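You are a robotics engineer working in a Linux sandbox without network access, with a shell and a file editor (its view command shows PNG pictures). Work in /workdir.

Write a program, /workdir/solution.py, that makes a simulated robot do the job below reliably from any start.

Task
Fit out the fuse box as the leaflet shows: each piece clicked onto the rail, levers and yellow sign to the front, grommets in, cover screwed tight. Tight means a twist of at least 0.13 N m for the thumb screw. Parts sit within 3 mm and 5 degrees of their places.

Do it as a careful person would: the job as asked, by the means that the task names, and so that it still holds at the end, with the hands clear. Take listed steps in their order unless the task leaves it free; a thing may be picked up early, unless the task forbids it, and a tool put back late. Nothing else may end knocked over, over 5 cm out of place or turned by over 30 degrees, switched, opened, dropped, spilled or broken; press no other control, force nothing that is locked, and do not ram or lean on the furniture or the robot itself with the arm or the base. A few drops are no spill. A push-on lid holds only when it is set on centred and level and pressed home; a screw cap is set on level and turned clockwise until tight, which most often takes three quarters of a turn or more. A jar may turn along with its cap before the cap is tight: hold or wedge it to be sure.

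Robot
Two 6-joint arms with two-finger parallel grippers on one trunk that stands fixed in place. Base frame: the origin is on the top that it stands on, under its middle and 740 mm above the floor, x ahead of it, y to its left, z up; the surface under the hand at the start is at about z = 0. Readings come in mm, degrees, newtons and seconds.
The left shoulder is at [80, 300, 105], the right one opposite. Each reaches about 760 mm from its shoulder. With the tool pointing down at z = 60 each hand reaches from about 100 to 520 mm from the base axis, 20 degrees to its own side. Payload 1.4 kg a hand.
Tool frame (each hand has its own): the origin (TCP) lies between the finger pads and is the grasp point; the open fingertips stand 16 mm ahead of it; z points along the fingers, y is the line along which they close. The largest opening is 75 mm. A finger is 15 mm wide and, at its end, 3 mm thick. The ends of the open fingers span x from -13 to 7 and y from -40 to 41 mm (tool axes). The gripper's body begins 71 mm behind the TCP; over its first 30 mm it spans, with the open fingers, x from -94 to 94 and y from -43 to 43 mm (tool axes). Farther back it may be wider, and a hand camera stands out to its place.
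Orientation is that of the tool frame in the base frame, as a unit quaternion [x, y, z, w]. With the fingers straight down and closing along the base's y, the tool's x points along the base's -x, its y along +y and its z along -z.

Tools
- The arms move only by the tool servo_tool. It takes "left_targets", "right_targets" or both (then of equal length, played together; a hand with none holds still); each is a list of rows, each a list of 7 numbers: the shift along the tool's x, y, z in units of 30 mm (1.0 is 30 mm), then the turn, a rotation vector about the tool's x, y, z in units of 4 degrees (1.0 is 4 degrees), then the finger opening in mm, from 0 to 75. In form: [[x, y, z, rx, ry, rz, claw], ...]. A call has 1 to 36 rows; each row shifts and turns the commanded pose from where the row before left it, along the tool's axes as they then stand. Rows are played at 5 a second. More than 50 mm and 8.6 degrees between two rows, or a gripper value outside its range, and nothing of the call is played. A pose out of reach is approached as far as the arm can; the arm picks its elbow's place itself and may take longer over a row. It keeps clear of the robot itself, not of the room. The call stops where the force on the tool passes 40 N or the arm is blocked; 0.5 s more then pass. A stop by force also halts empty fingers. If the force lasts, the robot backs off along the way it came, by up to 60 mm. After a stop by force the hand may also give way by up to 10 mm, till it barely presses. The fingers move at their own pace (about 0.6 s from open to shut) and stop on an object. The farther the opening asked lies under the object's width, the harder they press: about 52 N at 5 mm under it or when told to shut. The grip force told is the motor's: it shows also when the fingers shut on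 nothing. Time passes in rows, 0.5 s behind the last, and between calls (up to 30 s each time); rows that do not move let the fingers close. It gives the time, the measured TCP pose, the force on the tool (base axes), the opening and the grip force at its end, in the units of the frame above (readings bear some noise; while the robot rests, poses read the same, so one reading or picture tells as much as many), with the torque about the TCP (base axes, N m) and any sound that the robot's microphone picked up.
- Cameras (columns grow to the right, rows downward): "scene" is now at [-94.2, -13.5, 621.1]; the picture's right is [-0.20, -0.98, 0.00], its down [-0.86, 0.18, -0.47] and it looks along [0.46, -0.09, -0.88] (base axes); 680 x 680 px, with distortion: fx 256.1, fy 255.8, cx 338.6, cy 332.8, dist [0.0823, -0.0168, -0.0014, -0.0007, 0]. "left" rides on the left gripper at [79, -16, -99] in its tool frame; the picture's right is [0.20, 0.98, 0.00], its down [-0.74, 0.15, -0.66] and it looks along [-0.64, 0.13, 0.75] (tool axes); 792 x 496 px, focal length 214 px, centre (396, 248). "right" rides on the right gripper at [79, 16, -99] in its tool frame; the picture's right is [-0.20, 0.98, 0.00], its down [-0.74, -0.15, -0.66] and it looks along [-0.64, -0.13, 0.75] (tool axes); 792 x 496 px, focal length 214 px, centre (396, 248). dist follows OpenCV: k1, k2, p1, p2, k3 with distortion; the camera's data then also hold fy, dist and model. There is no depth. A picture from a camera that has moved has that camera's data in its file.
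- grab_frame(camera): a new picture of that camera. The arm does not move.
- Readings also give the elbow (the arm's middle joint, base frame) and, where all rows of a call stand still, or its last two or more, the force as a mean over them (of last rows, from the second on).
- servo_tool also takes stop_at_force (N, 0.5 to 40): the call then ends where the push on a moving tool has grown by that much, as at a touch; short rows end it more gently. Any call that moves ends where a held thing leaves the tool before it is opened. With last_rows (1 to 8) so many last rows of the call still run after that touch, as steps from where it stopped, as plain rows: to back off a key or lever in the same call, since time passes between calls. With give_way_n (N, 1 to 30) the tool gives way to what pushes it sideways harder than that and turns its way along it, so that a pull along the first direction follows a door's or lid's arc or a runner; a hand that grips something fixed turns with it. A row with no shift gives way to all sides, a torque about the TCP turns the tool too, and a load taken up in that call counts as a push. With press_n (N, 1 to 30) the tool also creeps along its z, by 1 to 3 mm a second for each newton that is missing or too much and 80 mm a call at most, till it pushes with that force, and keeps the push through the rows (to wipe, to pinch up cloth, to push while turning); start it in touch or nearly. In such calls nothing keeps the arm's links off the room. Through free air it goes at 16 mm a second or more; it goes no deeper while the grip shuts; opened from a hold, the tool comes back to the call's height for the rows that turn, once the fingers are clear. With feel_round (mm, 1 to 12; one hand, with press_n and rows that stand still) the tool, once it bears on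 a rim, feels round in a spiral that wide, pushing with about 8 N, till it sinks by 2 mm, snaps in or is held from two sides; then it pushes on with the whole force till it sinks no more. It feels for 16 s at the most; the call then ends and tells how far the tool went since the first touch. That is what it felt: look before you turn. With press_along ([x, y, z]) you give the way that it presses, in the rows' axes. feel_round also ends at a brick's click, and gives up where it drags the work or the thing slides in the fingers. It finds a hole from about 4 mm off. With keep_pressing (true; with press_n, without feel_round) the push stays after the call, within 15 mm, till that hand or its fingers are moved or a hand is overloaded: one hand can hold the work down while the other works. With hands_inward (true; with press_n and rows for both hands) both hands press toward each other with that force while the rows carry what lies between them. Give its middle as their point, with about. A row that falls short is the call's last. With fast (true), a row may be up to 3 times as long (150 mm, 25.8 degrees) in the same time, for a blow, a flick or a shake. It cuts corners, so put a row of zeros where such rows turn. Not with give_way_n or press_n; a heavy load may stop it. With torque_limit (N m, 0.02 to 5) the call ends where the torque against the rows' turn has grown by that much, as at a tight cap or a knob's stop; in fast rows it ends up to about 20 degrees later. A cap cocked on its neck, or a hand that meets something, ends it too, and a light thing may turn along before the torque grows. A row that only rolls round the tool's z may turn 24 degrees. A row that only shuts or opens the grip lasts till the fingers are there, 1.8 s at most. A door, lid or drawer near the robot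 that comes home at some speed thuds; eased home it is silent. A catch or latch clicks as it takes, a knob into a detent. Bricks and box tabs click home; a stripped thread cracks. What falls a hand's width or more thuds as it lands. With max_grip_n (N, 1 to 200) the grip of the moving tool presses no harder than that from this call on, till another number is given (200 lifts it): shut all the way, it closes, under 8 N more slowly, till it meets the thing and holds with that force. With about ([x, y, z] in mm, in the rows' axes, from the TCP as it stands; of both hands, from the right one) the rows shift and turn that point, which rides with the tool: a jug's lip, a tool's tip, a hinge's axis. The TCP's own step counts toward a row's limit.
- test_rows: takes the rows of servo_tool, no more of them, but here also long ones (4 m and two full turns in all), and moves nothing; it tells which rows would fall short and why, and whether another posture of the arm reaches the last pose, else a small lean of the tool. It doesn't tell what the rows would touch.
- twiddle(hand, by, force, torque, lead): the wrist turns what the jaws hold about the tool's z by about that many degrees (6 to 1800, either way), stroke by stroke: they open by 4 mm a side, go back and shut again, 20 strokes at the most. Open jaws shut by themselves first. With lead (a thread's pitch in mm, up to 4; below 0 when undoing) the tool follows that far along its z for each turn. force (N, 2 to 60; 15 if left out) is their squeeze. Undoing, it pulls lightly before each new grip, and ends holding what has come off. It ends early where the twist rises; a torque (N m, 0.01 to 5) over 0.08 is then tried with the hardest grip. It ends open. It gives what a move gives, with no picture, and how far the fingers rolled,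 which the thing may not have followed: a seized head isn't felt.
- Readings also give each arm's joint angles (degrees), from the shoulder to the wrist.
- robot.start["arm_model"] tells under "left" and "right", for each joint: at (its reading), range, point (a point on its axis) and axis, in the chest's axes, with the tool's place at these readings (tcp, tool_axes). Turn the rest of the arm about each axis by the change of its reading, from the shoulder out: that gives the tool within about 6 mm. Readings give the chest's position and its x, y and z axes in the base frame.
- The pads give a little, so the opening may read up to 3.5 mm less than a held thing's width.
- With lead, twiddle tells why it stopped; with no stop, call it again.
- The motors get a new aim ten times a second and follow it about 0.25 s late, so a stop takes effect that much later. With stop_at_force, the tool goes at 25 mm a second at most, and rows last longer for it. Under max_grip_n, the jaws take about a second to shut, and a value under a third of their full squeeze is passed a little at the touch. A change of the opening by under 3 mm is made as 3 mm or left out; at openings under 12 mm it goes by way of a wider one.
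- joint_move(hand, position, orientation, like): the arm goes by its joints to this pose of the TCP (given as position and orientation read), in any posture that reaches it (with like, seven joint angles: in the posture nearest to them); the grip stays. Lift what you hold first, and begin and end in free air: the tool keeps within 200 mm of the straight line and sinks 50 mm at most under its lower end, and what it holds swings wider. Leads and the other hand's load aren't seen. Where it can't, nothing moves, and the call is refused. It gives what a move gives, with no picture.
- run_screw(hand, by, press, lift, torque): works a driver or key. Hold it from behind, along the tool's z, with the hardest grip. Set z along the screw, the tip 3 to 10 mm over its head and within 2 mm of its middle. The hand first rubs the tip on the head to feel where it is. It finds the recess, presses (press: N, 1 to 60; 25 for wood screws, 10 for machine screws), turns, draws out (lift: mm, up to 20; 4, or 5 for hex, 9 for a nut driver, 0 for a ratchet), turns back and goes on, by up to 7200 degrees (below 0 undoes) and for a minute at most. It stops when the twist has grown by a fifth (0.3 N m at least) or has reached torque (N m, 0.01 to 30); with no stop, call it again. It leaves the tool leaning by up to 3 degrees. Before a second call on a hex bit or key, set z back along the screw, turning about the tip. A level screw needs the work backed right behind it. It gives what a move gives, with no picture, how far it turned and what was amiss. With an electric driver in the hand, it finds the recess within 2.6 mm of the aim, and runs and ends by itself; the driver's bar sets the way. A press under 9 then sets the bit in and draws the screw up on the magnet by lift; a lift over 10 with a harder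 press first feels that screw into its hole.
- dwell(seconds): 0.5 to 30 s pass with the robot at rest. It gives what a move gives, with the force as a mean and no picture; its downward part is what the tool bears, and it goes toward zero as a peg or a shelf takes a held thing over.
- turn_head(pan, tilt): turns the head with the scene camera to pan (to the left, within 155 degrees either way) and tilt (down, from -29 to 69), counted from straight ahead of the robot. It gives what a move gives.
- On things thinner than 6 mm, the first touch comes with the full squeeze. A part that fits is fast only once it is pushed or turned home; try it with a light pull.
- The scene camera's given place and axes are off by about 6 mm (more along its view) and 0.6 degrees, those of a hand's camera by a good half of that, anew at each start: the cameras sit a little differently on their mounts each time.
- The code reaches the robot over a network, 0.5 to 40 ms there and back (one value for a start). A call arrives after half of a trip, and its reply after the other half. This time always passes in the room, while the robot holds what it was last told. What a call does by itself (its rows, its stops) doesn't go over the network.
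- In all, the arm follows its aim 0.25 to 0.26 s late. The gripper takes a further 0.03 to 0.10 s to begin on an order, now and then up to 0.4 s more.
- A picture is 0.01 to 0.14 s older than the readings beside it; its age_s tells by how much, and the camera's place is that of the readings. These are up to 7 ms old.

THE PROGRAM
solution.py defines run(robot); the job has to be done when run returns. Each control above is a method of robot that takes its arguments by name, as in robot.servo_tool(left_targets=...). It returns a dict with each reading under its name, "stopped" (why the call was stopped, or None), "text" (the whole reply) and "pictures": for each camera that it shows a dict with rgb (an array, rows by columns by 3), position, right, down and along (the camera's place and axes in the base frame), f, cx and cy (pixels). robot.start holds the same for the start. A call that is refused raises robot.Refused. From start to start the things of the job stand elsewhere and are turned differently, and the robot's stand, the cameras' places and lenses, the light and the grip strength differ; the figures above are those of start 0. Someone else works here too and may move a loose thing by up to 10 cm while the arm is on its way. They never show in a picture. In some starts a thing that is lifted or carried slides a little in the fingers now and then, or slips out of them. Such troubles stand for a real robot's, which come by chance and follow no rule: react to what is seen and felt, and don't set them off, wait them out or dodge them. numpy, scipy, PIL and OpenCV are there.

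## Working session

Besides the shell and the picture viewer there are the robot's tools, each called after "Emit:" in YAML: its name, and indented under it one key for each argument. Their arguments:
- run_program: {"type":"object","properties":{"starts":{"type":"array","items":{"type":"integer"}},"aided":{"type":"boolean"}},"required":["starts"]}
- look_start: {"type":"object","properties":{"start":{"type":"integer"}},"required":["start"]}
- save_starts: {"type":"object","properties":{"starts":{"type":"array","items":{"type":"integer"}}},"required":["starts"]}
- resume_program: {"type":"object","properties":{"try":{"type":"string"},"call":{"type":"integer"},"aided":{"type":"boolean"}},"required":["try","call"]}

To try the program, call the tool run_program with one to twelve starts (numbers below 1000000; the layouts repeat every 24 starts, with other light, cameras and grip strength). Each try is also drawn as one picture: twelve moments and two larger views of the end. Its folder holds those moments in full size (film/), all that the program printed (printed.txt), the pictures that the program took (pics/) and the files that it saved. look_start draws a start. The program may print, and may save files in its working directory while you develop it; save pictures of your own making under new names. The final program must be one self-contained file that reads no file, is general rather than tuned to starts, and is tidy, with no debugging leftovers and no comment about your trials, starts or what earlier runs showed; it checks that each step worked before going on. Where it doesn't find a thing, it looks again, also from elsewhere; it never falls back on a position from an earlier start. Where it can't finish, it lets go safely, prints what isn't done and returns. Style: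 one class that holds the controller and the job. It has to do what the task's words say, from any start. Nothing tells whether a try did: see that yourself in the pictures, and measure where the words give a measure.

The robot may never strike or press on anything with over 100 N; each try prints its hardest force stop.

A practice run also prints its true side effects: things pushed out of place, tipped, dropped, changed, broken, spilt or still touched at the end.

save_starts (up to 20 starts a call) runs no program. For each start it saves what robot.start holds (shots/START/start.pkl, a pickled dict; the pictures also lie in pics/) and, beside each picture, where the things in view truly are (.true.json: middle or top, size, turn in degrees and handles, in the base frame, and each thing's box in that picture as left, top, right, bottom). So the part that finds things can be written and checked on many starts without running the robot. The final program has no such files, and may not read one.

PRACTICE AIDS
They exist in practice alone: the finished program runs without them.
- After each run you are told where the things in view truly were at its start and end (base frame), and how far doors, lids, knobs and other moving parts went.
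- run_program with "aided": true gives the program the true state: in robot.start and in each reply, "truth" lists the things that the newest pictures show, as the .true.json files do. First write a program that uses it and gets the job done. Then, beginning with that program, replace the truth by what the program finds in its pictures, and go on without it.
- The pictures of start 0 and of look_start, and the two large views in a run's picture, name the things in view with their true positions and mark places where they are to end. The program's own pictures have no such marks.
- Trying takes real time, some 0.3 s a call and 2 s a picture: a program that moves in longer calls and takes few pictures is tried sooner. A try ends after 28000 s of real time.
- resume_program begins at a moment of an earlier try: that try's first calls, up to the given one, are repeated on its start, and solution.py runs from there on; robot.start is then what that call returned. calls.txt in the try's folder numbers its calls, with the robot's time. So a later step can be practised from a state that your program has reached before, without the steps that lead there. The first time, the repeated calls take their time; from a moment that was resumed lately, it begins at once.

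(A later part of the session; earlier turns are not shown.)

```bash
cd /workdir && sed -n 1,420p src/4_class.py
```

```text
# ---------------------------------------------------------------- the job

CELL, CHART_CORNER, CHART_SIZE = 2.0, np.array([-500.0, -1100.0]), (750, 1100)
MARGINS = np.array([0, 2, 4, 6, 10, 16])
TALLEST = 82                    # of the loose things
SIGHT = 430.0                   # how far a hand's camera tells things apart
BACK = 40.0                     # how far a hand stands back from a grasp
ORDER = ('red isolator', 'yellow trip switch', 'orange cooker trip', 'purple ring trip', 'blue heater trip',
         'black shed trip', 'green lighting trip', 'green lighting trip', 'blanking piece')
FOLDED = (-25, 88, 85, 0, 0)    # the joints of an arm at rest, from the shoulder on
ZENITH = np.array([300.0, 0.0, 4500.0])
ENOUGH = {SCREW: .5, HOLDER: .42}       # support that it takes to accept a fit, where it is less than usual
PARTS = (GROMMET, GROMMET, *ORDER, COVER, SCREW, SCREW)


def plain_to_see(eye, points):
    distance = norm(points - eye, axis=1)
    return (distance < SIGHT) & (eye[2] - points[:, 2] > .4 * distance)


def cells(points):
    return np.clip((points[..., :2] - CHART_CORNER) / CELL + .5, 0, np.array(CHART_SIZE) - 1).astype(int)


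def symmetries(kind, pose):
    """The poses in which a thing looks the same as in this one."""
    if kind == SCREW and pose[2, 2] > .7:
        return pose @ turn(Z, np.arange(0, 360, 15))
    return pose @ np.array(MIRROR[:2 if kind in (GROMMET, 'blanking piece') else 1])


def opening_for(grasp):
    return min(75, round(grasp.width) + 20)


class FuseBoxFitter:
    """Drives the arms, keeps track of the things on the bench and does the job.

    A step that does not work out raises RuntimeError; the job then frees the hand,
    looks again and tries anew.
    """

    def __init__(self, robot):
        self.robot, self.reading = robot, robot.start
        self.random = np.random.default_rng(0)
        self.arms = {}
        for hand in SIDE:
            mount = inv(self.read_pose(hand)) @ camera_pose(robot.start['pictures'][hand])
            self.arms[hand] = Record(aim=None, opening=75, zero=np.zeros(6), stand=np.eye(4), flange=np.eye(4),
                                     given_mount=mount, mount=mount, errors=np.zeros(17), sightings=[])
        self.hand = 'left'
        self.things, self.box = [], None
        self.held, self.grip = None, None
        self.bench, self.walls, self.surveying = None, [], True
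        self.heights = self.bulky = None

    # ------------------------------------------------------------ readings and moves

    @property
    def arm(self):
        return self.arms[self.hand]

    @property
    def width(self):
        return self.reading[self.hand + '_width']

    def read_pose(self, hand):
        pose = shift(*self.reading[hand + '_position'])
        pose[:3, :3] = Rotation.from_quat(self.reading[hand + '_orientation']).as_matrix()
        return pose

    def motors_at(self, read_pose):
        return inverse(self.hand, read_pose)[0]

    def motors(self):
        return self.motors_at(self.read_pose(self.hand))

    def links(self, q):
        return [self.arm.stand @ frame for frame in links(self.hand, q)]

    def forward(self, q):
        return self.arm.stand @ forward(self.hand, q) @ self.arm.flange

    def inverse(self, pose):
        return inverse(self.hand, inv(self.arm.stand) @ pose @ inv(self.arm.flange))

    def true_joints(self, motors):
        return motors + self.arm.zero + sag(self.hand, motors)

    def joints(self):
        return self.true_joints(self.motors())

    def tool(self):
        return self.forward(self.joints())

    def aimed(self):
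        """The joint angles last commanded."""
        return self.true_joints(self.motors() if self.arm.aim is None else self.arm.aim)

    def take_aim(self):
        """Makes the commanded pose known by a joint move to where the arm is. For free air."""
        pose = self.read_pose(self.hand)
        self.reading = self.robot.joint_move(hand=self.hand, position=pose[:3, 3].tolist(),
                                             orientation=Rotation.from_matrix(pose[:3, :3]).as_quat().tolist())
        self.arm.aim, self.arm.exact = self.motors_at(pose), True

    def play(self, path, **options):
        """One servo call through these joint angles, one row each. Tells why it stopped, if it did."""
        arm, path = self.arm, np.asarray(path)
        motors = np.clip(path - arm.zero - sag(self.hand, path - arm.zero), LOWEST + .5, HIGHEST - .5)
        poses = forward(self.hand, np.vstack([arm.aim, motors]))
        steps = to_vector(inv(poses[:-1]) @ poses[1:]) / (30, 30, 30, 4, 4, 4)
        rows = [[*step, arm.opening] for step in steps.tolist()]
        self.reading = self.robot.servo_tool(**{self.hand + '_targets': rows}, **options)
        arm.aim = motors[-1]
        if self.reading['stopped']:
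            arm.aim, arm.exact = self.motors(), False
        return self.reading['stopped']

    def glide(self, corners, pace=1.0, **options):
        """Follows straight lines in joint space from the present aim, starting and ending gently."""
        corners = [self.aimed()] + list(corners)
        path = np.vstack([np.linspace(a, b, int(abs(b - a).max()) + 2) for a, b in zip(corners, corners[1:])])
        poses = self.forward(path)
        way, angle = apart(poses[:-1], poses[1:])
        time = np.r_[0, np.cumsum(np.maximum(way / 42, angle / 8) / pace + 1e-9)]
        calls = int(time[-1] // 30) + 1
        for start in np.arange(calls) * time[-1] / calls:
            length = time[-1] / calls
            count = int(np.ceil(length + min(3.0, 2 * np.sqrt(length))))
            speed = np.minimum(1, np.minimum(np.arange(count) + .7, count - np.arange(count) - .5) / 2.6)
            moments = start + length * np.cumsum(speed) / speed.sum()
            stopped = self.play(np.stack([np.interp(moments, time, angles) for angles in path.T], 1), **options)
            if stopped:
                raise RuntimeError('a move ended early: ' + stopped)

    def line(self, start, goal):
        """Joint angles along the straight way between two tool poses."""
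        share = np.linspace(0, 1, int(max(apart(start, goal)) / 4) + 2)[1:, None]
        path, room = self.inverse(start @ from_vector(share * to_vector(inv(start) @ goal)))
        if room.min() < 0:
            raise RuntimeError('a pose is out of reach')
        return path

    def move(self, goal, pace=.4, **options):
        self.glide(self.line(self.forward(self.aimed()), goal), pace, **options)

    def nudge(self, offset, pace=.25, **options):
        self.move(shift(*offset) @ self.forward(self.aimed()), pace, **options)

    def creep(self, goal):
        """A short move from where the tool really is, with an allowance for each joint's friction."""
        q, aim = self.joints(), self.aimed()
        step = self.inverse(goal)[0] - q
        way = np.sign(step)
        new = np.where(abs(step) > .1, q + step + way * np.clip(way * (aim - q), .05, .8), aim)
        if self.play(np.linspace(aim, new, int(apart(self.tool(), goal)[0] / 5) + 2)[1:]):
            raise RuntimeError('a move ended early: ' + self.reading['stopped'])

    def settle(self, goal, tolerance=1.0, point=(0, 0, 0), tries=5):
        """Creeps until a point that rides with the tool is at its goal."""
        for _ in range(tries):
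            tool = self.tool()
            miss, level = carry(goal, point) - carry(tool, point), apart(tool, goal)[1] < .7
            if level and norm(miss) < tolerance:
                return
            if norm(miss) > 14:
                raise RuntimeError('the hand is held up')
            self.creep(shift(*miss) @ tool if level else goal)

    def set_fingers(self, opening):
        self.arm.opening = opening
        self.play([self.aimed()] * 3)

    def relax(self):
        """Aims at where the hand is, so that it no longer pushes."""
        self.glide([self.joints()], .5)

    # ------------------------------------------------------------ keeping clear

    def add(self, kind, pose, shape=None):
        thing = Record(kind=kind, pose=pose, shape=shape or model(kind).shape, seated=False, facing=0.0,
                       number=len(self.things) and self.things[-1].number + 1)
        self.things.append(thing)
        return thing

    def others(self, *skip):
        return [thing for thing in self.things if not any(thing is other for other in skip)]

    def robot_parts(self):
        """The mast, the arms' feet and the idle arm."""
        parts = [np.vstack([disc(0, 0, 40, (0, 700)), disc(-170, 0, 40, (0, 700))]), disc(0, 0, 55, (0, 25))]
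        for hand, (x, y, _) in BASE.items():
            parts += [disc(x, y, 50, (0, 135)), grid((x - 38, x + 38), (y - 102, y + 102), (0, 12))]
            if hand != self.hand:
                places = [frame[:3, 3] for frame in links(hand, inverse(hand, self.read_pose(hand))[0])]
                parts += [np.vstack([disc(x, y, 70, (0, z + 60)) for x, y, z in pair])
                          for pair in zip(places[1:], places[2:])]
        return parts

    def chart(self, *skip):
        """Draws the heights of all that stands on the bench, widened by each of the margins."""
        parts = self.robot_parts() + self.walls + [carry(thing.pose, part) for thing in self.others(self.held, *skip)
                                                   for part in thing.shape.parts]
        height = np.full(CHART_SIZE, -100, 'i2')
        for part in sorted(parts, key=lambda part: part[:, 2].max()):
            corners = ((part[:, :2] - CHART_CORNER) / CELL).round().astype('i4')
            cv2.fillConvexPoly(height, cv2.convexHull(corners[:, ::-1].copy()), round(part[:, 2].max()))
        if self.surveying:
            height = np.maximum(cv2.dilate(height, np.ones((17, 17), 'u1')), TALLEST)
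        self.heights = np.stack([cv2.dilate(height, cv2.getStructuringElement(
            cv2.MORPH_ELLIPSE, (2 * round(margin / CELL) + 1,) * 2)) for margin in MARGINS], -1)
        self.bulky = cv2.dilate(height, np.ones((41, 41), 'u1'))

    def gaps(self, points):
        """Distances from points to what is charted, up to the widest margin."""
        cell = cells(points)
        above = points[..., 2:].astype('f4') - self.heights[cell[..., 0], cell[..., 1]]
        return np.minimum(np.maximum(above, np.r_[-99, MARGINS[:-1]].astype('f4')).min(-1), MARGINS[-1])

    def clearance(self, path, opening, load=None):
        """The least room round the arm, its hand and a load, at each of these joint angles."""
        skin = gripper(self.hand, opening).skin
        give = np.where(skin[:, 2] > -14, 2.5, 0)
        if load is not None:
            skin, give = np.vstack([skin, load]), np.r_[give, np.zeros(len(load))]
        rooms = []
        for part in np.array_split(path, len(path) // 400 + 1):
            frames = self.links(part)
            points = carry(frames[-1] @ self.arm.flange, skin)
            elbow, bend, wrist = (frames[k][:, :3, 3] for k in (2, 3, 4))
            limbs = np.concatenate([np.linspace(elbow, bend, 6, axis=1), wrist[:, None]], 1)
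            cell = cells(limbs)
            rooms.append(np.min([(self.gaps(points) + give).min(1), (points[..., 2] + 2 * give).min(1),
                                 (limbs[..., 2] - 45 - np.maximum(self.bulky[cell[..., 0], cell[..., 1]], 0)).min(1)], 0))
        return np.concatenate(rooms)

    def room(self, path):
        """Clearance with the hand as it is."""
        load = carry(self.grip, model(self.held.kind).skin) if self.held else None
        return self.clearance(np.atleast_2d(path), round(max(self.width, self.arm.opening)), load)

    def column(self, pose, height):
        """Joint angles that lift the tool from a pose, leaning it outward only where it has to."""
        outward = unit((pose[:3, 3] - BASE[self.hand]) * (1, 1, 0))
        leans, pulls = grid(np.arange(0, 45, 1.5), (0, 8, 16, 30)).T
        path = [self.inverse(pose)[0]]
        for rise in np.linspace(0, height, int(height / 10) + 2)[1:]:
            motion = from_vector(np.c_[-pulls[:, None] * outward + (0, 0, rise),
                                       leans[:, None] * np.cross(outward, (0, 0, 1))])
            q, room = self.inverse(about(pose[:3, 3], motion) @ pose)
            path.append(q[np.argmin(leans + pulls / 3 + 30 * np.maximum(3 - room, 0))])
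        return np.array(path[1:])

    def route(self, start, goal):
        """Corners of a free way in joint space."""
        need = min(12, *self.room([start, goal])) - .6
        lift = np.eye(6)[1]
        trials = [[start - a * lift, goal - b * lift] for a, b in
                  sorted(itertools.product((0, 7, 15, 25, 40), repeat=2), key=sum)]
        for _ in range(150):
            via = (start + goal) / 2 + self.random.normal((0, -25, 5, -10, 0, 0), (25, 18, 25, 25, 25, 35))
            trials.append([start - self.random.uniform(0, 25) * lift, via, goal - self.random.uniform(0, 25) * lift])
        for trial in trials:
            corners = [start, *np.clip(trial, LOWEST + 2, HIGHEST - 2), goal]
            path = np.vstack([np.linspace(a, b, int(abs(b - a).max() / 1.5) + 2) for a, b in zip(corners, corners[1:])])
            if all(self.room(path[::every]).min() >= need for every in (6, 1)):
                return corners[1:]
        raise RuntimeError('no free way for the arm')

    def way_up(self, pose, room=11):
        """The part of the column over a pose that it takes to get into the clear."""
        path = np.vstack([self.inverse(pose)[0], self.column(pose, 130)])
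        rooms = self.room(path)
        return path[:np.argmax(rooms >= min(room, rooms.max())) + 1]

    def travel(self, goal, pace=1.0):
        """Takes the hand to a pose by a free way, coming down on it where the room is tight."""
        self.chart()
        if not self.arm.exact:
            self.glide(self.way_up(self.tool()), .5)
            self.take_aim()
        up, down = self.way_up(self.forward(self.aimed())), self.way_up(goal)[::-1]
        corners = [*up, *self.route(up[-1], down[0])]
        if len(down) > 2:
            self.glide(corners, pace)
            self.glide(down, .4)
        else:
            self.glide([*corners, *down], pace)
        if apart(self.tool(), goal)[0] > 14:
            self.arm.exact = False
            raise RuntimeError('the hand did not arrive')

    # ------------------------------------------------------------ looking

    def look(self):
        """A view from the working hand."""
        arm = self.arm
        picture = self.robot.grab_frame(camera=self.hand)['pictures'][self.hand]
        motors = self.motors_at(camera_pose(picture) @ inv(arm.given_mount))
        tool = self.forward(self.true_joints(motors))
        view = make_view(picture, tool @ arm.mount)
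        view.motors, view.tool = motors, tool
        view.own = [(gripper(self.hand, round(self.width)), tool)] + self.robot_bodies(self.hand)
        if self.held:
            self.held.pose = tool @ self.grip
        return view

    def robot_bodies(self, looking=None):
        """The robot's own shapes with their poses, without the hand that looks."""
        fixed, *limbs, hand_shape = robot_shapes()
        bodies = [(shape, np.eye(4)) for shape in fixed]
        for hand, arm in self.arms.items():
            frames = [arm.stand @ frame for frame in links(hand, inverse(hand, self.read_pose(hand))[0] + arm.zero)]
            bodies += list(zip(limbs, frames)) + [(hand_shape, frames[-1])] * (hand != looking)
        return bodies

    def look_round(self):
        """Views from the head, to both sides and ahead."""
        views = []
        for pan in (-55, 0, 55):
            self.reading = self.robot.turn_head(pan=pan, tilt=55)
            picture = self.robot.grab_frame(camera='scene')['pictures']['scene']
            views.append(make_view(picture, camera_pose(picture)))
            views[-1].own = self.robot_bodies()
        return views

    def find_bench(self, views):
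        """Finds the bench as a rectangle of one colour round the mast, and the walls beside it."""
        xs, ys = (np.arange(low, low + CELL * size, 8) for low, size in zip(CHART_CORNER, CHART_SIZE))
        points = grid(xs, ys, (0,))
        colours = np.full((len(views), len(points), 3), np.nan)
        for view, row in zip(views, colours):
            seen = in_sight(view, points, view.own, 5)
            row[seen] = colours_at(view, points[seen])
            row -= np.nanmedian(row[norm(points - (60, 0, 0), axis=1) < 170], 0)
        light, tint = colours.mean(2), np.ptp(colours, axis=2)
        plain = ((light > -.7) & (light < .45) & (tint < .09)).any(0)
        votes = np.where(plain, 1, np.where(np.isnan(light).all(0), -.02, -.5))
        self.bench = max((rectangle(points, votes, angle) for angle in range(90)), key=lambda found: found.votes)
        for k in range(4):
            side, reach = self.bench.pose @ turn(Z, 90 * k), self.bench.reach
            fars, along = np.arange(60, reach[k] + 21, 5), np.linspace(-reach[k - 1], reach[(k + 1) % 4], 60)
            steps = [self.step_across(views, carry(side, grid((far - 12, far + 12), along, (0,)))) for far in fars]
            if max(steps) > .24:
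                reach[k] = fars[np.argmax(steps)]
            out, sideways, _ = carry(inv(side), points).T
            beyond = tint[:, (out > reach[k] + 30) & (out < reach[k] + 160) & (sideways > along[0]) & (sideways < along[-1])]
            if (beyond < .25).sum() > max(40, 3 * (beyond > .25).sum()):
                self.walls.append(carry(side, grid(reach[k] + (10, 400), along[[0, -1]] + (-300, 300), (0, 999))))

    @staticmethod
    def step_across(views, points):
        """The usual difference in colour between the first and the second half of some points."""
        steps = [np.zeros(10)]
        for view in views:
            seen = in_sight(view, points, view.own).reshape(2, -1).all(0)
            inner, outer = (colours_at(view, row[seen]) for row in points.reshape(2, -1, 3))
            steps.append(norm(outer - inner, axis=1))
        return np.minimum(np.concatenate(steps), .3).mean()

    def on_bench(self, points, inset=0.0):
        local = carry(inv(self.bench.pose), points)[..., :2]
        return (np.concatenate([local, -local], -1) < self.bench.reach - inset).all(-1)

    def bench_points(self, step, height=0.0):
        xs, ys = (np.arange(step / 2 - self.bench.reach[k + 2], self.bench.reach[k], step) for k in (X, Y))
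        return carry(self.bench.pose, grid(xs, ys, (height,)))

    def find_large(self, views, kind, places, yaws):
        """Searches the head's views for the box or the leaflet, round each of some places."""
        shape, fits = model(kind).shape, []
        for place in places:
            around = place + grid(*[np.arange(-160, 161, 40)] * 2, (40,))
            view = max(views, key=lambda view: in_sight(view, around, view.own).sum()
                       - norm(project(view, place) - view.centre) / 100)
            others = self.around(view)
            x, y, *_, yaw = to_vector(search(view, shape, [np.eye(4)], [place[:2]], yaws, 120, others).pose)
            found = search(view, shape, [np.eye(4)], (x, y) + grid(BOTH, BOTH) * 60, yaw + np.array([-3, 0, 3]), 70, others)
            fits.append(track(view, shape, found.pose, others, (10, 10, 4, .6, .6, 3)))
        return max(fits, key=lambda result: result.count * result.support)

    def find_box(self, views):
        """Finds the box where its brown plate and brass rail show, and the leaflet behind it."""
        points, warm = self.bench_points(10, 20), 0
        for view in views:
            seen, tint = in_sight(view, points, view.own), np.full(len(points), np.nan)
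            tint[seen] = colours_at(view, points[seen]) @ (1, 0, -1)
            warm = warm | (tint > np.nanmedian(np.r_[tint, 0]) + .3)
        points, places = points[(warm > 0) & self.on_bench(points, 60)], []
        while len(points) and len(places) < 3:
            near = norm(points[:, None] - points, axis=2) < 110
            near = near[near.sum(1).argmax()]
            places.append(points[near].mean(0) * (1, 1, 0))
            points = points[~near]
        box = self.find_large(views, BOX, places, np.arange(0, 180, 6)) if places else None
        if box is None or box.support < .35:
            raise RuntimeError('the box is not to be seen')
        pose = levelled(BOX, box.pose)
        self.things = []
        self.box = self.add(BOX, pose @ MIRROR[int(pose[:3, Y] @ pose[:3, 3] < 0)])
        leaflet = self.find_large(views, LEAFLET, carry(self.box.pose, grid((-150, 50), (250,), (0,))),
                                  to_vector(self.box.pose)[5] + np.arange(-16, 17, 4))
        if leaflet.support < .3:
            raise RuntimeError('the leaflet is not to be seen')
        self.add(LEAFLET, levelled(LEAFLET, leaflet.pose))

    def around(self, view, *skip):
        return view.own + [(thing.shape, thing.pose) for thing in self.others(*skip) if thing.kind != UNKNOWN]

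    def find_fingers(self):
        """Finds how the hand's camera really sits, from where it sees the fingers."""
        arm, views = self.arm, []
        for opening in (30, 75):
            self.set_fingers(opening)
            view = self.look()
            view.pose = shift(z=1000) @ arm.given_mount
            views.append((view, solid(finger_parts(self.hand, self.width), 2),
                          solid(palm_parts(self.hand, self.width), 50)))
        home, steps = shift(z=1000), np.arange(-10, 10.1, 1.25)
```

```bash
cd /workdir && sed -n 421,801p src/4_class.py
```

```text
        offsets, merit = grid(steps, steps, steps), 0
        for view, fingers, palm in views:
            edges = outline(view, fingers, home, [(palm, home)], 2)
            pixels = project(view, carry(home, edges.points) + offsets[:, None])
            across = sum(sample(slope.mean(2), pixels) * normal for slope, normal in zip(slopes(view, 1.5), edges.normals.T))
            merit = merit + np.clip(across * np.sign(edges.contrast.sum(1)), 0, .5).sum(1)
        start = home @ shift(*offsets[merit.argmax()])
        fits = [fit(view, fingers, home, [(palm, start)], (8, 8, 8, .2, .2, .2), start=start, reaches=(3, 2, 2))
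                for view, fingers, palm in views]
        offset = np.linalg.solve(sum(found.information for found in fits),
                                 sum(found.information @ to_vector(inv(home) @ found.pose) for found in fits))
        arm.mount = inv(from_vector(offset)) @ arm.given_mount

    def calibrate(self):
        """Fits the joints' zeros, the arm's stand and its flange to all sightings of the box."""
        arm = self.arm
        motors, seen, pivots, weights = (np.array(column) for column in zip(*arm.sightings))
        sagging = motors + sag(self.hand, motors)
        spread = np.r_[[3, 1.2, 1.2, 2, 2, 2], [15, 15, 1.5, .6, 1.2], [1, 1, 1, .3, .4, .3]]

        def unpack(errors):
            return errors[:6], about(BASE[self.hand], from_vector([*errors[6:11], 0])), from_vector(errors[11:])

        def misses(step):
            zero, stand, flange = unpack(arm.errors + step)
            camera = stand @ forward(self.hand, sagging + zero) @ flange @ arm.mount
            miss = to_vector(inv(camera @ seen) @ self.box.pose @ pivots)
            return np.r_[(weights @ miss[..., None]).ravel(), (arm.errors + step) / spread]

        arm.errors = arm.errors + least_squares(misses, np.zeros(len(spread)), loss='soft_l1', f_scale=1.5,
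                                                x_scale=spread, max_nfev=25).x
        arm.zero, arm.stand, arm.flange = unpack(arm.errors)

    def sight_box(self, view, spread=(1.5, 1.5, 1.5, .4, .4, .4)):
        """Where the box is in a view. A good sighting is kept for calibration."""
        found = track(view, self.box.shape, self.box.pose, self.around(view, self.box), spread, self.box.pose)
        if found.support > .4 and found.count > 80:
            data = found.information - np.diag(np.array(spread) ** -2.0) + 1e-6 * np.eye(6)
            doubt = 4 * inv(data) + np.diag([.35, .35, .35, .1, .1, .1]) ** 2
            self.arm.sightings.append((view.motors, inv(view.pose) @ found.pose @ found.pivot, found.pivot,
                                       np.linalg.cholesky(inv(doubt)).T))
        return found

    def vantages(self, points, distance, count=6000):
        """Joint angles from which the hand's camera might see points; with how well it sees each."""
        middle = points.mean(0) - BASE[self.hand]
        q = self.random.uniform((-55, -45, 35, 0, -55, -110), (55, 70, 150, 84, 55, 110), (count, 6))
        q[:, 0] = np.clip(q[:, 0] + np.degrees(np.arctan2(middle[1], middle[0])), LOWEST[0] + 5, HIGHEST[0] - 5)
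        cameras = self.forward(q) @ self.arm.mount
        local = carry(inv(cameras), points)
        u, v = np.moveaxis(local[..., :2] / np.maximum(local[..., 2:], 1), -1, 0)
        free = (abs(u) < 1.4) & (v > -.95) & (v < np.interp(abs(u), (0, .6, 1.2), (-.22, -.2, .5)))
        steep = unit(cameras[:, None, :3, 3] - points)[..., 2]
        merit = free * np.clip(steep / .7, 0, 1) * np.minimum(distance / np.maximum(norm(local, axis=2), 1), 1)
        self.chart()
        best = np.argsort(-merit.sum(1))[:1200]
        best = best[self.room(q[best]) >= MARGINS[-1]]
        best = best[self.room(q[best] + (0, 3, 0, 0, 0, 0)) >= MARGINS[-1]]
        return q[best], merit[best]

    def prepare(self, hand):
        """Puts a hand to work; the first time, calibrates it on the box."""
        self.hand = hand
        if self.arm.sightings:
            return
        corners = carry(self.box.pose, grid((-150, 0, 150), (-75, 75), (RIM,)))
        q, merit = self.vantages(corners, 300, 20000)
        q = q[merit.sum(1) >= min(.8 * merit.sum(1).max(), np.sort(merit.sum(1))[::-1][:150].min())]
        chosen = [q[0]]
        for _ in range(8):
            chosen.append(q[np.argmax(np.min([norm((q - other) * (1, 1, 1, 1.5, 1.5, .5), axis=1) for other in chosen], 0))])
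        while chosen:
            goal = chosen.pop(np.argmin([abs(other - self.joints()).max() for other in chosen]))
            self.travel(self.forward(goal))
            if self.arm.mount is self.arm.given_mount:
                self.find_fingers()
            before = len(self.arm.sightings)
            self.sight_box(self.look(), (12, 12, 8, 3, 3, 3) if before < 3 else (5, 5, 4, 1.5, 1.5, 1.5))
            if len(self.arm.sightings) > before:
                self.calibrate()
        if len(self.arm.sightings) < 3:
            raise RuntimeError('the hand camera does not find the box')

    def refresh(self, view, thing, spread=ON_BENCH):
        """Measures a thing on the bench anew. Tells whether it is still there."""
        found = track(view, thing.shape, levelled(thing.kind, thing.pose), self.around(view, thing), spread)
        if found.support < ENOUGH.get(thing.kind, .62) - .15:
            return False
        thing.pose = found.pose
        self.check_facing(view, thing)
        return True

    def check_facing(self, view, thing):
        """Weighs which way round a lever or the cover's sign is."""
        if thing.kind == COVER or (thing.kind in CAPS and thing.kind != 'blanking piece'):
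            other = thing.pose @ MIRROR[1]
            thing.facing += difference(view, thing.shape, thing.pose, other, self.around(view, thing))
            if thing.facing < 0:
                thing.pose, thing.facing = other, -thing.facing

    def measure_grip(self, view):
        """Finds how the held thing sits in the fingers."""
        thing = self.held
        found = track(view, thing.shape, thing.pose, self.around(view, thing), IN_HAND, view.tool @ turn(X, 90))
        if found.support > .25:
            thing.pose, self.grip = found.pose, inv(view.tool) @ found.pose
        return found

    # ------------------------------------------------------------ finding the things

    def loose(self, *kinds):
        return [thing for thing in self.others(self.held) if thing.kind in (kinds or PARTS) and not thing.seated]

    def missing(self):
        """The kinds of which not all are accounted for."""
        known = [thing.kind for thing in self.things]
        return {kind for kind in PARTS if known.count(kind) < PARTS.count(kind)}

    def stray_points(self, view, margin):
        """Where on the bench a view shows edges that belong to nothing known."""
        points = on_level(view, strays(view, self.around(view), margin), 10)
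        return points[self.on_bench(points, 25)]

    def surplus(self, thing):
        return thing.kind in PARTS and [other.kind for other in self.things].count(thing.kind) > PARTS.count(thing.kind)

    def identify(self, view, points):
        """Tries the shapes of the job on what shows these stray edges. Returns the kind and pose that fit best."""
        others, known = self.around(view), [thing.kind for thing in self.things]
        guesses = [(kind, model(kind).shape, *lie) for kind in (WIDE[0], ORDER[3], GROMMET, SCREW)
                   + (COVER,) * (COVER not in known) for lie in model(kind).lies]
        if HOLDER not in known:
            guesses += [(HOLDER, loaded_holder(screws), np.eye(4), 360 if screws == 1 else 180) for screws in range(3)]
        trials, sight = [], unit(points - view.pose[:3, 3])
        for kind, shape, rest, turns in guesses:
            yaws = np.arange(0, turns, min(20, 800 / shape.radius))
            found = search(view, shape, [rest], [points.mean(0)[:2]], yaws, max(35, .9 * shape.radius), others)
            if found.support < .4:
                continue
            if kind in CAPS:
                kind = cap_kind(view, kind, found.pose, others)
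                shape = model(kind).shape
                found = max((fit(view, shape, found.pose @ way, others, ON_BENCH) for way in MIRROR),
                            key=lambda result: result.count * result.support)
            found.kind, found.alike = kind, likeness(view, shape, found.pose, others)
            found.share = (cast([(shape, found.pose)], view.pose[:3, 3], sight, 4).body == 0).mean()
            trials.append(found)
        self.trials = trials
        good = [trial for trial in trials if trial.count > 25 and trial.share > .3 and trial.support > ENOUGH.get(trial.kind, .62)
                and trial.alike > (.3 if trial.kind in (SCREW, HOLDER) else .55) and self.on_bench(trial.pose[:3, 3])]
        return max(good, key=lambda trial: trial.count * trial.support ** 2, default=None)

    def well_seen(self, view, kind, pose, *skip):
        skin = carry(pose, model(kind).skin)
        skin = skin[skin[:, 2] > .6 * skin[:, 2].max()]
        return plain_to_see(view.pose[:3, 3], skin).all() and in_sight(view, skin, self.around(view, *skip)).mean() > .85

    def find_standing_screws(self, view):
        shape = model(SCREW).shape
        for pose in (holder.pose @ stand for holder in self.loose(HOLDER) for stand in STANDS):
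            taken = any(apart(screw.pose, pose)[0] < 8 for screw in self.loose(SCREW))
            if not taken and self.well_seen(view, SCREW, pose):
                found = track(view, shape, pose, self.around(view), (2, 2, 1, .6, .6, .1))
                self.trials = [Record(kind='stand', support=found.support, count=found.count, alike=likeness(view, shape, found.pose, self.around(view)), share=0)]; self.trace('stand', None)
                if found.support > .45 and found.count > 15:
                    self.add(SCREW, found.pose)

    def scan(self, view):
        """Checks the known things in a view and adds new ones. Returns the points that it can make nothing of."""
        self.refresh(view, self.loose(LEAFLET)[0])
        for thing in self.loose(*PARTS, HOLDER):
            if self.well_seen(view, thing.kind, thing.pose, thing) and (self.surplus(thing) or not self.refresh(view, thing)):
                self.things = self.others(thing)
        puzzles = np.zeros((0, 3))
        for _ in range(16):
            self.find_standing_screws(view)
            points = self.stray_points(view, 5)
            points = points[plain_to_see(view.pose[:3, 3], points) & ~within(points, puzzles, 3)]
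            points = points[densest(points, 35)]
            if len(points) < 12:
                break
            found = self.identify(view, points)
            if found:
                self.check_facing(view, self.add(found.kind, found.pose))
            else:
                puzzles = np.vstack([puzzles, points])
        return np.vstack([puzzles] + [carry(thing.pose, thing.shape.middle) for thing in self.loose() if self.surplus(thing)])

    def survey(self, points, weights, wanted=None):
        """Looks at points of the bench until they have been seen well, or a wanted kind of thing has turned up.

        What stays a puzzle from several sides is charted as an unknown obstacle.
        """
        self.things = [thing for thing in self.things
                       if thing.kind != UNKNOWN or not within(thing.shape.middle[None], points[weights > 0], 40)[0]]
        self.surveying, eyes, failures = True, [], np.zeros(len(points))
        while len(eyes) < 18 and (wanted is None or wanted in self.missing()):
            bodies = [(thing.shape, thing.pose) for thing in self.things] + [(shape, np.eye(4)) for shape in robot_shapes()[0]]
            weights[(cast(bodies, ZENITH, unit(points - ZENITH), 12).body >= 0) & (failures == 0)] = 0
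            goal = self.best_vantage(points, weights, eyes)
            if goal is None:
                break
            self.travel(self.forward(goal))
            view = self.look()
            eyes.append(view.pose[:3, 3])
            puzzling = within(points, self.scan(view), 24)
            seen = plain_to_see(eyes[-1], points) & in_sight(view, points, self.around(view, *self.loose()), 5)
            failures = (failures + puzzling) * (puzzling | ~seen)
            weights[:] = np.where(puzzling, np.maximum(8 - 2 * failures, 0), weights * np.where(seen, 0, .97))
        for point in points[failures >= 3]:
            self.add(UNKNOWN, np.eye(4), solid([(disc(*point[:2], 16, (0, 36), 8), DARK)], 99))
        self.surveying = False

    def best_vantage(self, points, weights, eyes):
        """Joint angles for a view, from a new side, of the place with most weight. Gives up what can't be seen."""
        while True:
            open_points = np.nonzero(weights)[0]
            focus = open_points[densest(points[open_points], 190, weights[open_points])]
            if weights[focus].sum() < 2.5:
                return None
            targets = points[self.random.choice(focus, 50, p=weights[focus] / weights[focus].sum())]
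            q, merit = self.vantages(targets, 230)
            order, values = np.argsort(-merit.sum(1))[:80], []
            for k in order:
                eye = (self.forward(q[k]) @ self.arm.mount)[:3, 3]
                bodies = [(thing.shape, thing.pose) for thing in self.loose(BOX, LEAFLET)]
                bodies += zip(robot_shapes()[1:3], self.links(q[k]))
                free = (cast(bodies, eye, unit(targets - eye), 6).body < 0) & plain_to_see(eye, targets)
                values.append(merit[k] @ free * min([1] + [norm(eye - other) / 100 for other in eyes]))
            if values and max(values) > 5:
                return q[order[np.argmax(values)]]
            weights[focus] = 0

    def park(self):
        """Folds the arm, turned as far to its own side as there is room."""
        self.chart()
        postures = np.array([(swing * SIDE[self.hand], *FOLDED) for swing in range(60, -61, -20)])
        self.travel(self.forward(postures[np.argmax(self.room(postures))]))

    def take_stock(self):
        """Finds the bench, the box and the loose things, and calibrates the arm that is to fit them."""
        views = self.look_round()
        for self.hand in SIDE:
            self.take_aim()
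            self.glide([np.r_[self.aimed()[0], FOLDED]])
        views += self.look_round()
        self.find_bench(views)
        self.find_box(views)
        points = self.bench_points(30, 10)
        weights = np.ones(len(points))
        for view in views:
            weights[in_sight(view, points, self.around(view), 15)] = 0
        for view in views:
            weights[within(points, self.stray_points(view, 15), 25)] = 2
        far, near = sorted(SIDE, key=lambda hand: -norm(BASE[hand] - self.box.pose[:3, 3]))
        self.hand = far
        self.park()
        self.prepare(near)
        self.survey(points, weights * (norm(points - BASE[self.hand], axis=1) < 800))

    # ------------------------------------------------------------ planning

    def grasp_costs(self, poses, grasps):
        """For a thing in each of these poses, the cost of each grasp; infinite where it won't do."""
        tools = poses[:, None] @ np.array([grasp.pose for grasp in grasps])
        (q, slack), (back, back_slack) = (self.inverse(tools @ shift(z=-way)) for way in (0, BACK))
        slack = np.minimum(slack, back_slack + 1)
        good = (slack > 3.5) & (tools[..., 2, 2] < -.3)
        room = np.zeros(good.shape)
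        opening = max(opening_for(grasp) for grasp in grasps)
        room[good] = self.clearance(q[good], opening)
        for share in (.5, 1):
            good &= room > 4.5
            room[good] = np.minimum(room[good], self.clearance((q + share * (back - q))[good], opening) + 2)
        good &= room > 4.5
        cost = 10 / np.maximum(slack, 1) + 8 / np.maximum(room - 2, 1) + [grasp.cost for grasp in grasps]
        return np.where(good, cost, np.inf)

    def free_places(self, thing, count):
        """Resting poses for a thing on free spots of the bench."""
        shape = model(thing.kind)
        rests = np.array([rest for rest in shape.rests if thing.kind != SCREW or rest[2, 2] < .7])
        angle, radius = self.random.uniform((-2.2, 170), (2.2, 440), (8 * count, 2)).T
        x, y, _ = BASE[self.hand]
        poses = (shift(x + radius * np.cos(angle), y + radius * np.sin(angle))
                 @ turn(Z, self.random.uniform(0, 360, len(angle))) @ rests[np.arange(len(angle)) % len(rests)])
        points = carry(poses, shape.skin)
        return poses[self.on_bench(points, 60).all(1) & (self.gaps(points).min(1) >= 10)][:count]

    def plan(self, thing, seat):
        """The next grasp on the cheapest way to a thing's seat, and where it takes the thing."""
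        grasps = model(thing.kind).grasps
        starts, ends = symmetries(thing.kind, levelled(thing.kind, thing.pose)), symmetries(thing.kind, seat)
        self.chart(thing, *[other for other in self.things if other.seated and thing.kind in CAPS])
        last = self.grasp_costs(ends, grasps) + [0 if grasp.seats else np.inf for grasp in grasps]
        self.chart(thing)
        first = self.grasp_costs(starts, grasps)
        to_go, targets = last.min(0), ends[last.argmin(0)]
        onward = np.zeros(len(grasps), bool)
        if (first.min(0) + to_go).min() > 12:
            places = self.free_places(thing, 600)
            costs = self.grasp_costs(places, grasps)
            way = norm(places[:, :2, 3] - thing.pose[:2, 3], axis=1) / 250
            for _ in range(3):
                via = costs + (8 + way + (costs + to_go).min(1))[:, None]
                better = via.min(0) < to_go
                to_go[better], targets[better] = via.min(0)[better], places[via.argmin(0)[better]]
                onward |= better
        start, k = np.unravel_index((first + to_go).argmin(), first.shape)
        return Record(cost=first[start, k] + to_go[k], hand=self.hand, grasp=grasps[k], start=starts[start],
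                      target=targets[k], final=not onward[k])

    # ------------------------------------------------------------ handling

    def pick(self, thing, seat):
        """Goes to a thing, looks at it from close by, takes it and lifts it. Returns the plan that it follows."""
        for _ in range(4):
            step = self.plan(thing, seat)
            if not np.isfinite(step.cost):
                raise RuntimeError('no grasp for the ' + thing.kind)
            self.arm.opening = opening_for(step.grasp)
            self.travel(step.start @ step.grasp.pose @ shift(z=-BACK))
            thing.pose = step.start
            if not self.refresh(self.look(), thing):
                raise RuntimeError('the %s is not where it was' % thing.kind)
            way, angle = apart(thing.pose, step.start)
            if way < 8 and (angle < 8 or thing.kind == SCREW):
                break
        else:
            raise RuntimeError('the %s does not stay put' % thing.kind)
        goal = thing.pose @ step.grasp.pose
        self.move(goal @ shift(z=-6))
        self.settle(goal @ shift(z=-6), 1.5, tries=2)
        self.move(goal)
        self.settle(goal, 1.0, tries=2)
        tool = self.tool()
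        self.set_fingers(0)
        if not step.grasp.width - 5 < self.width < step.grasp.width + 2:
            raise RuntimeError('the grasp of the %s missed' % thing.kind)
        self.held, self.grip = thing, inv(tool) @ thing.pose
        self.grip = self.squared(self.grip, step.grasp)
        self.glide(self.column(self.tool(), 25), .3)
        return step

    @staticmethod
    def squared(grip, grasp):
        """A grip after the fingers have centred the thing and squared it up."""
        change = to_vector(grip @ grasp.pose)
        return from_vector(change * (1, 0, 1, 0, 1, 0)) @ inv(grasp.pose)

    def let_go(self, room=20):
        """Opens the fingers and draws the hand back."""
        thing = self.held
        thing.pose, self.held = self.tool() @ self.grip, None
        self.set_fingers(min(75, round(self.width + room)))
        start = self.forward(self.aimed())
        path, slack = self.inverse(start @ shift(z=-np.linspace(5, BACK, 8)))
        self.glide(path[slack > 0], .35)

    def set_down(self, pose):
        """Sets the held thing on the bench in a resting pose."""
        thing = self.held
        self.travel(shift(z=22) @ pose @ inv(self.grip), .8)
        self.measure_grip(self.look())
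        goal = pose @ inv(self.grip)
        self.move(shift(z=5) @ goal)
        self.settle(shift(z=5) @ goal, 2, tries=2)
        self.nudge((0, 0, -9))
        self.relax()
        self.let_go()
        if not self.refresh(self.look(), thing):
            raise RuntimeError('the %s did not stay as it was set down' % thing.kind)

    def fetch(self, thing, seat):
        """Gets a thing into the hand with a grasp that can seat it. Returns the seat's pose for that grasp."""
        for _ in range(6):
            step = self.pick(thing, self.box.pose @ seat)
            if step.final:
                return inv(self.box.pose) @ step.target
            self.set_down(step.target)
        raise RuntimeError('no way to bring the %s to its place' % thing.kind)
```

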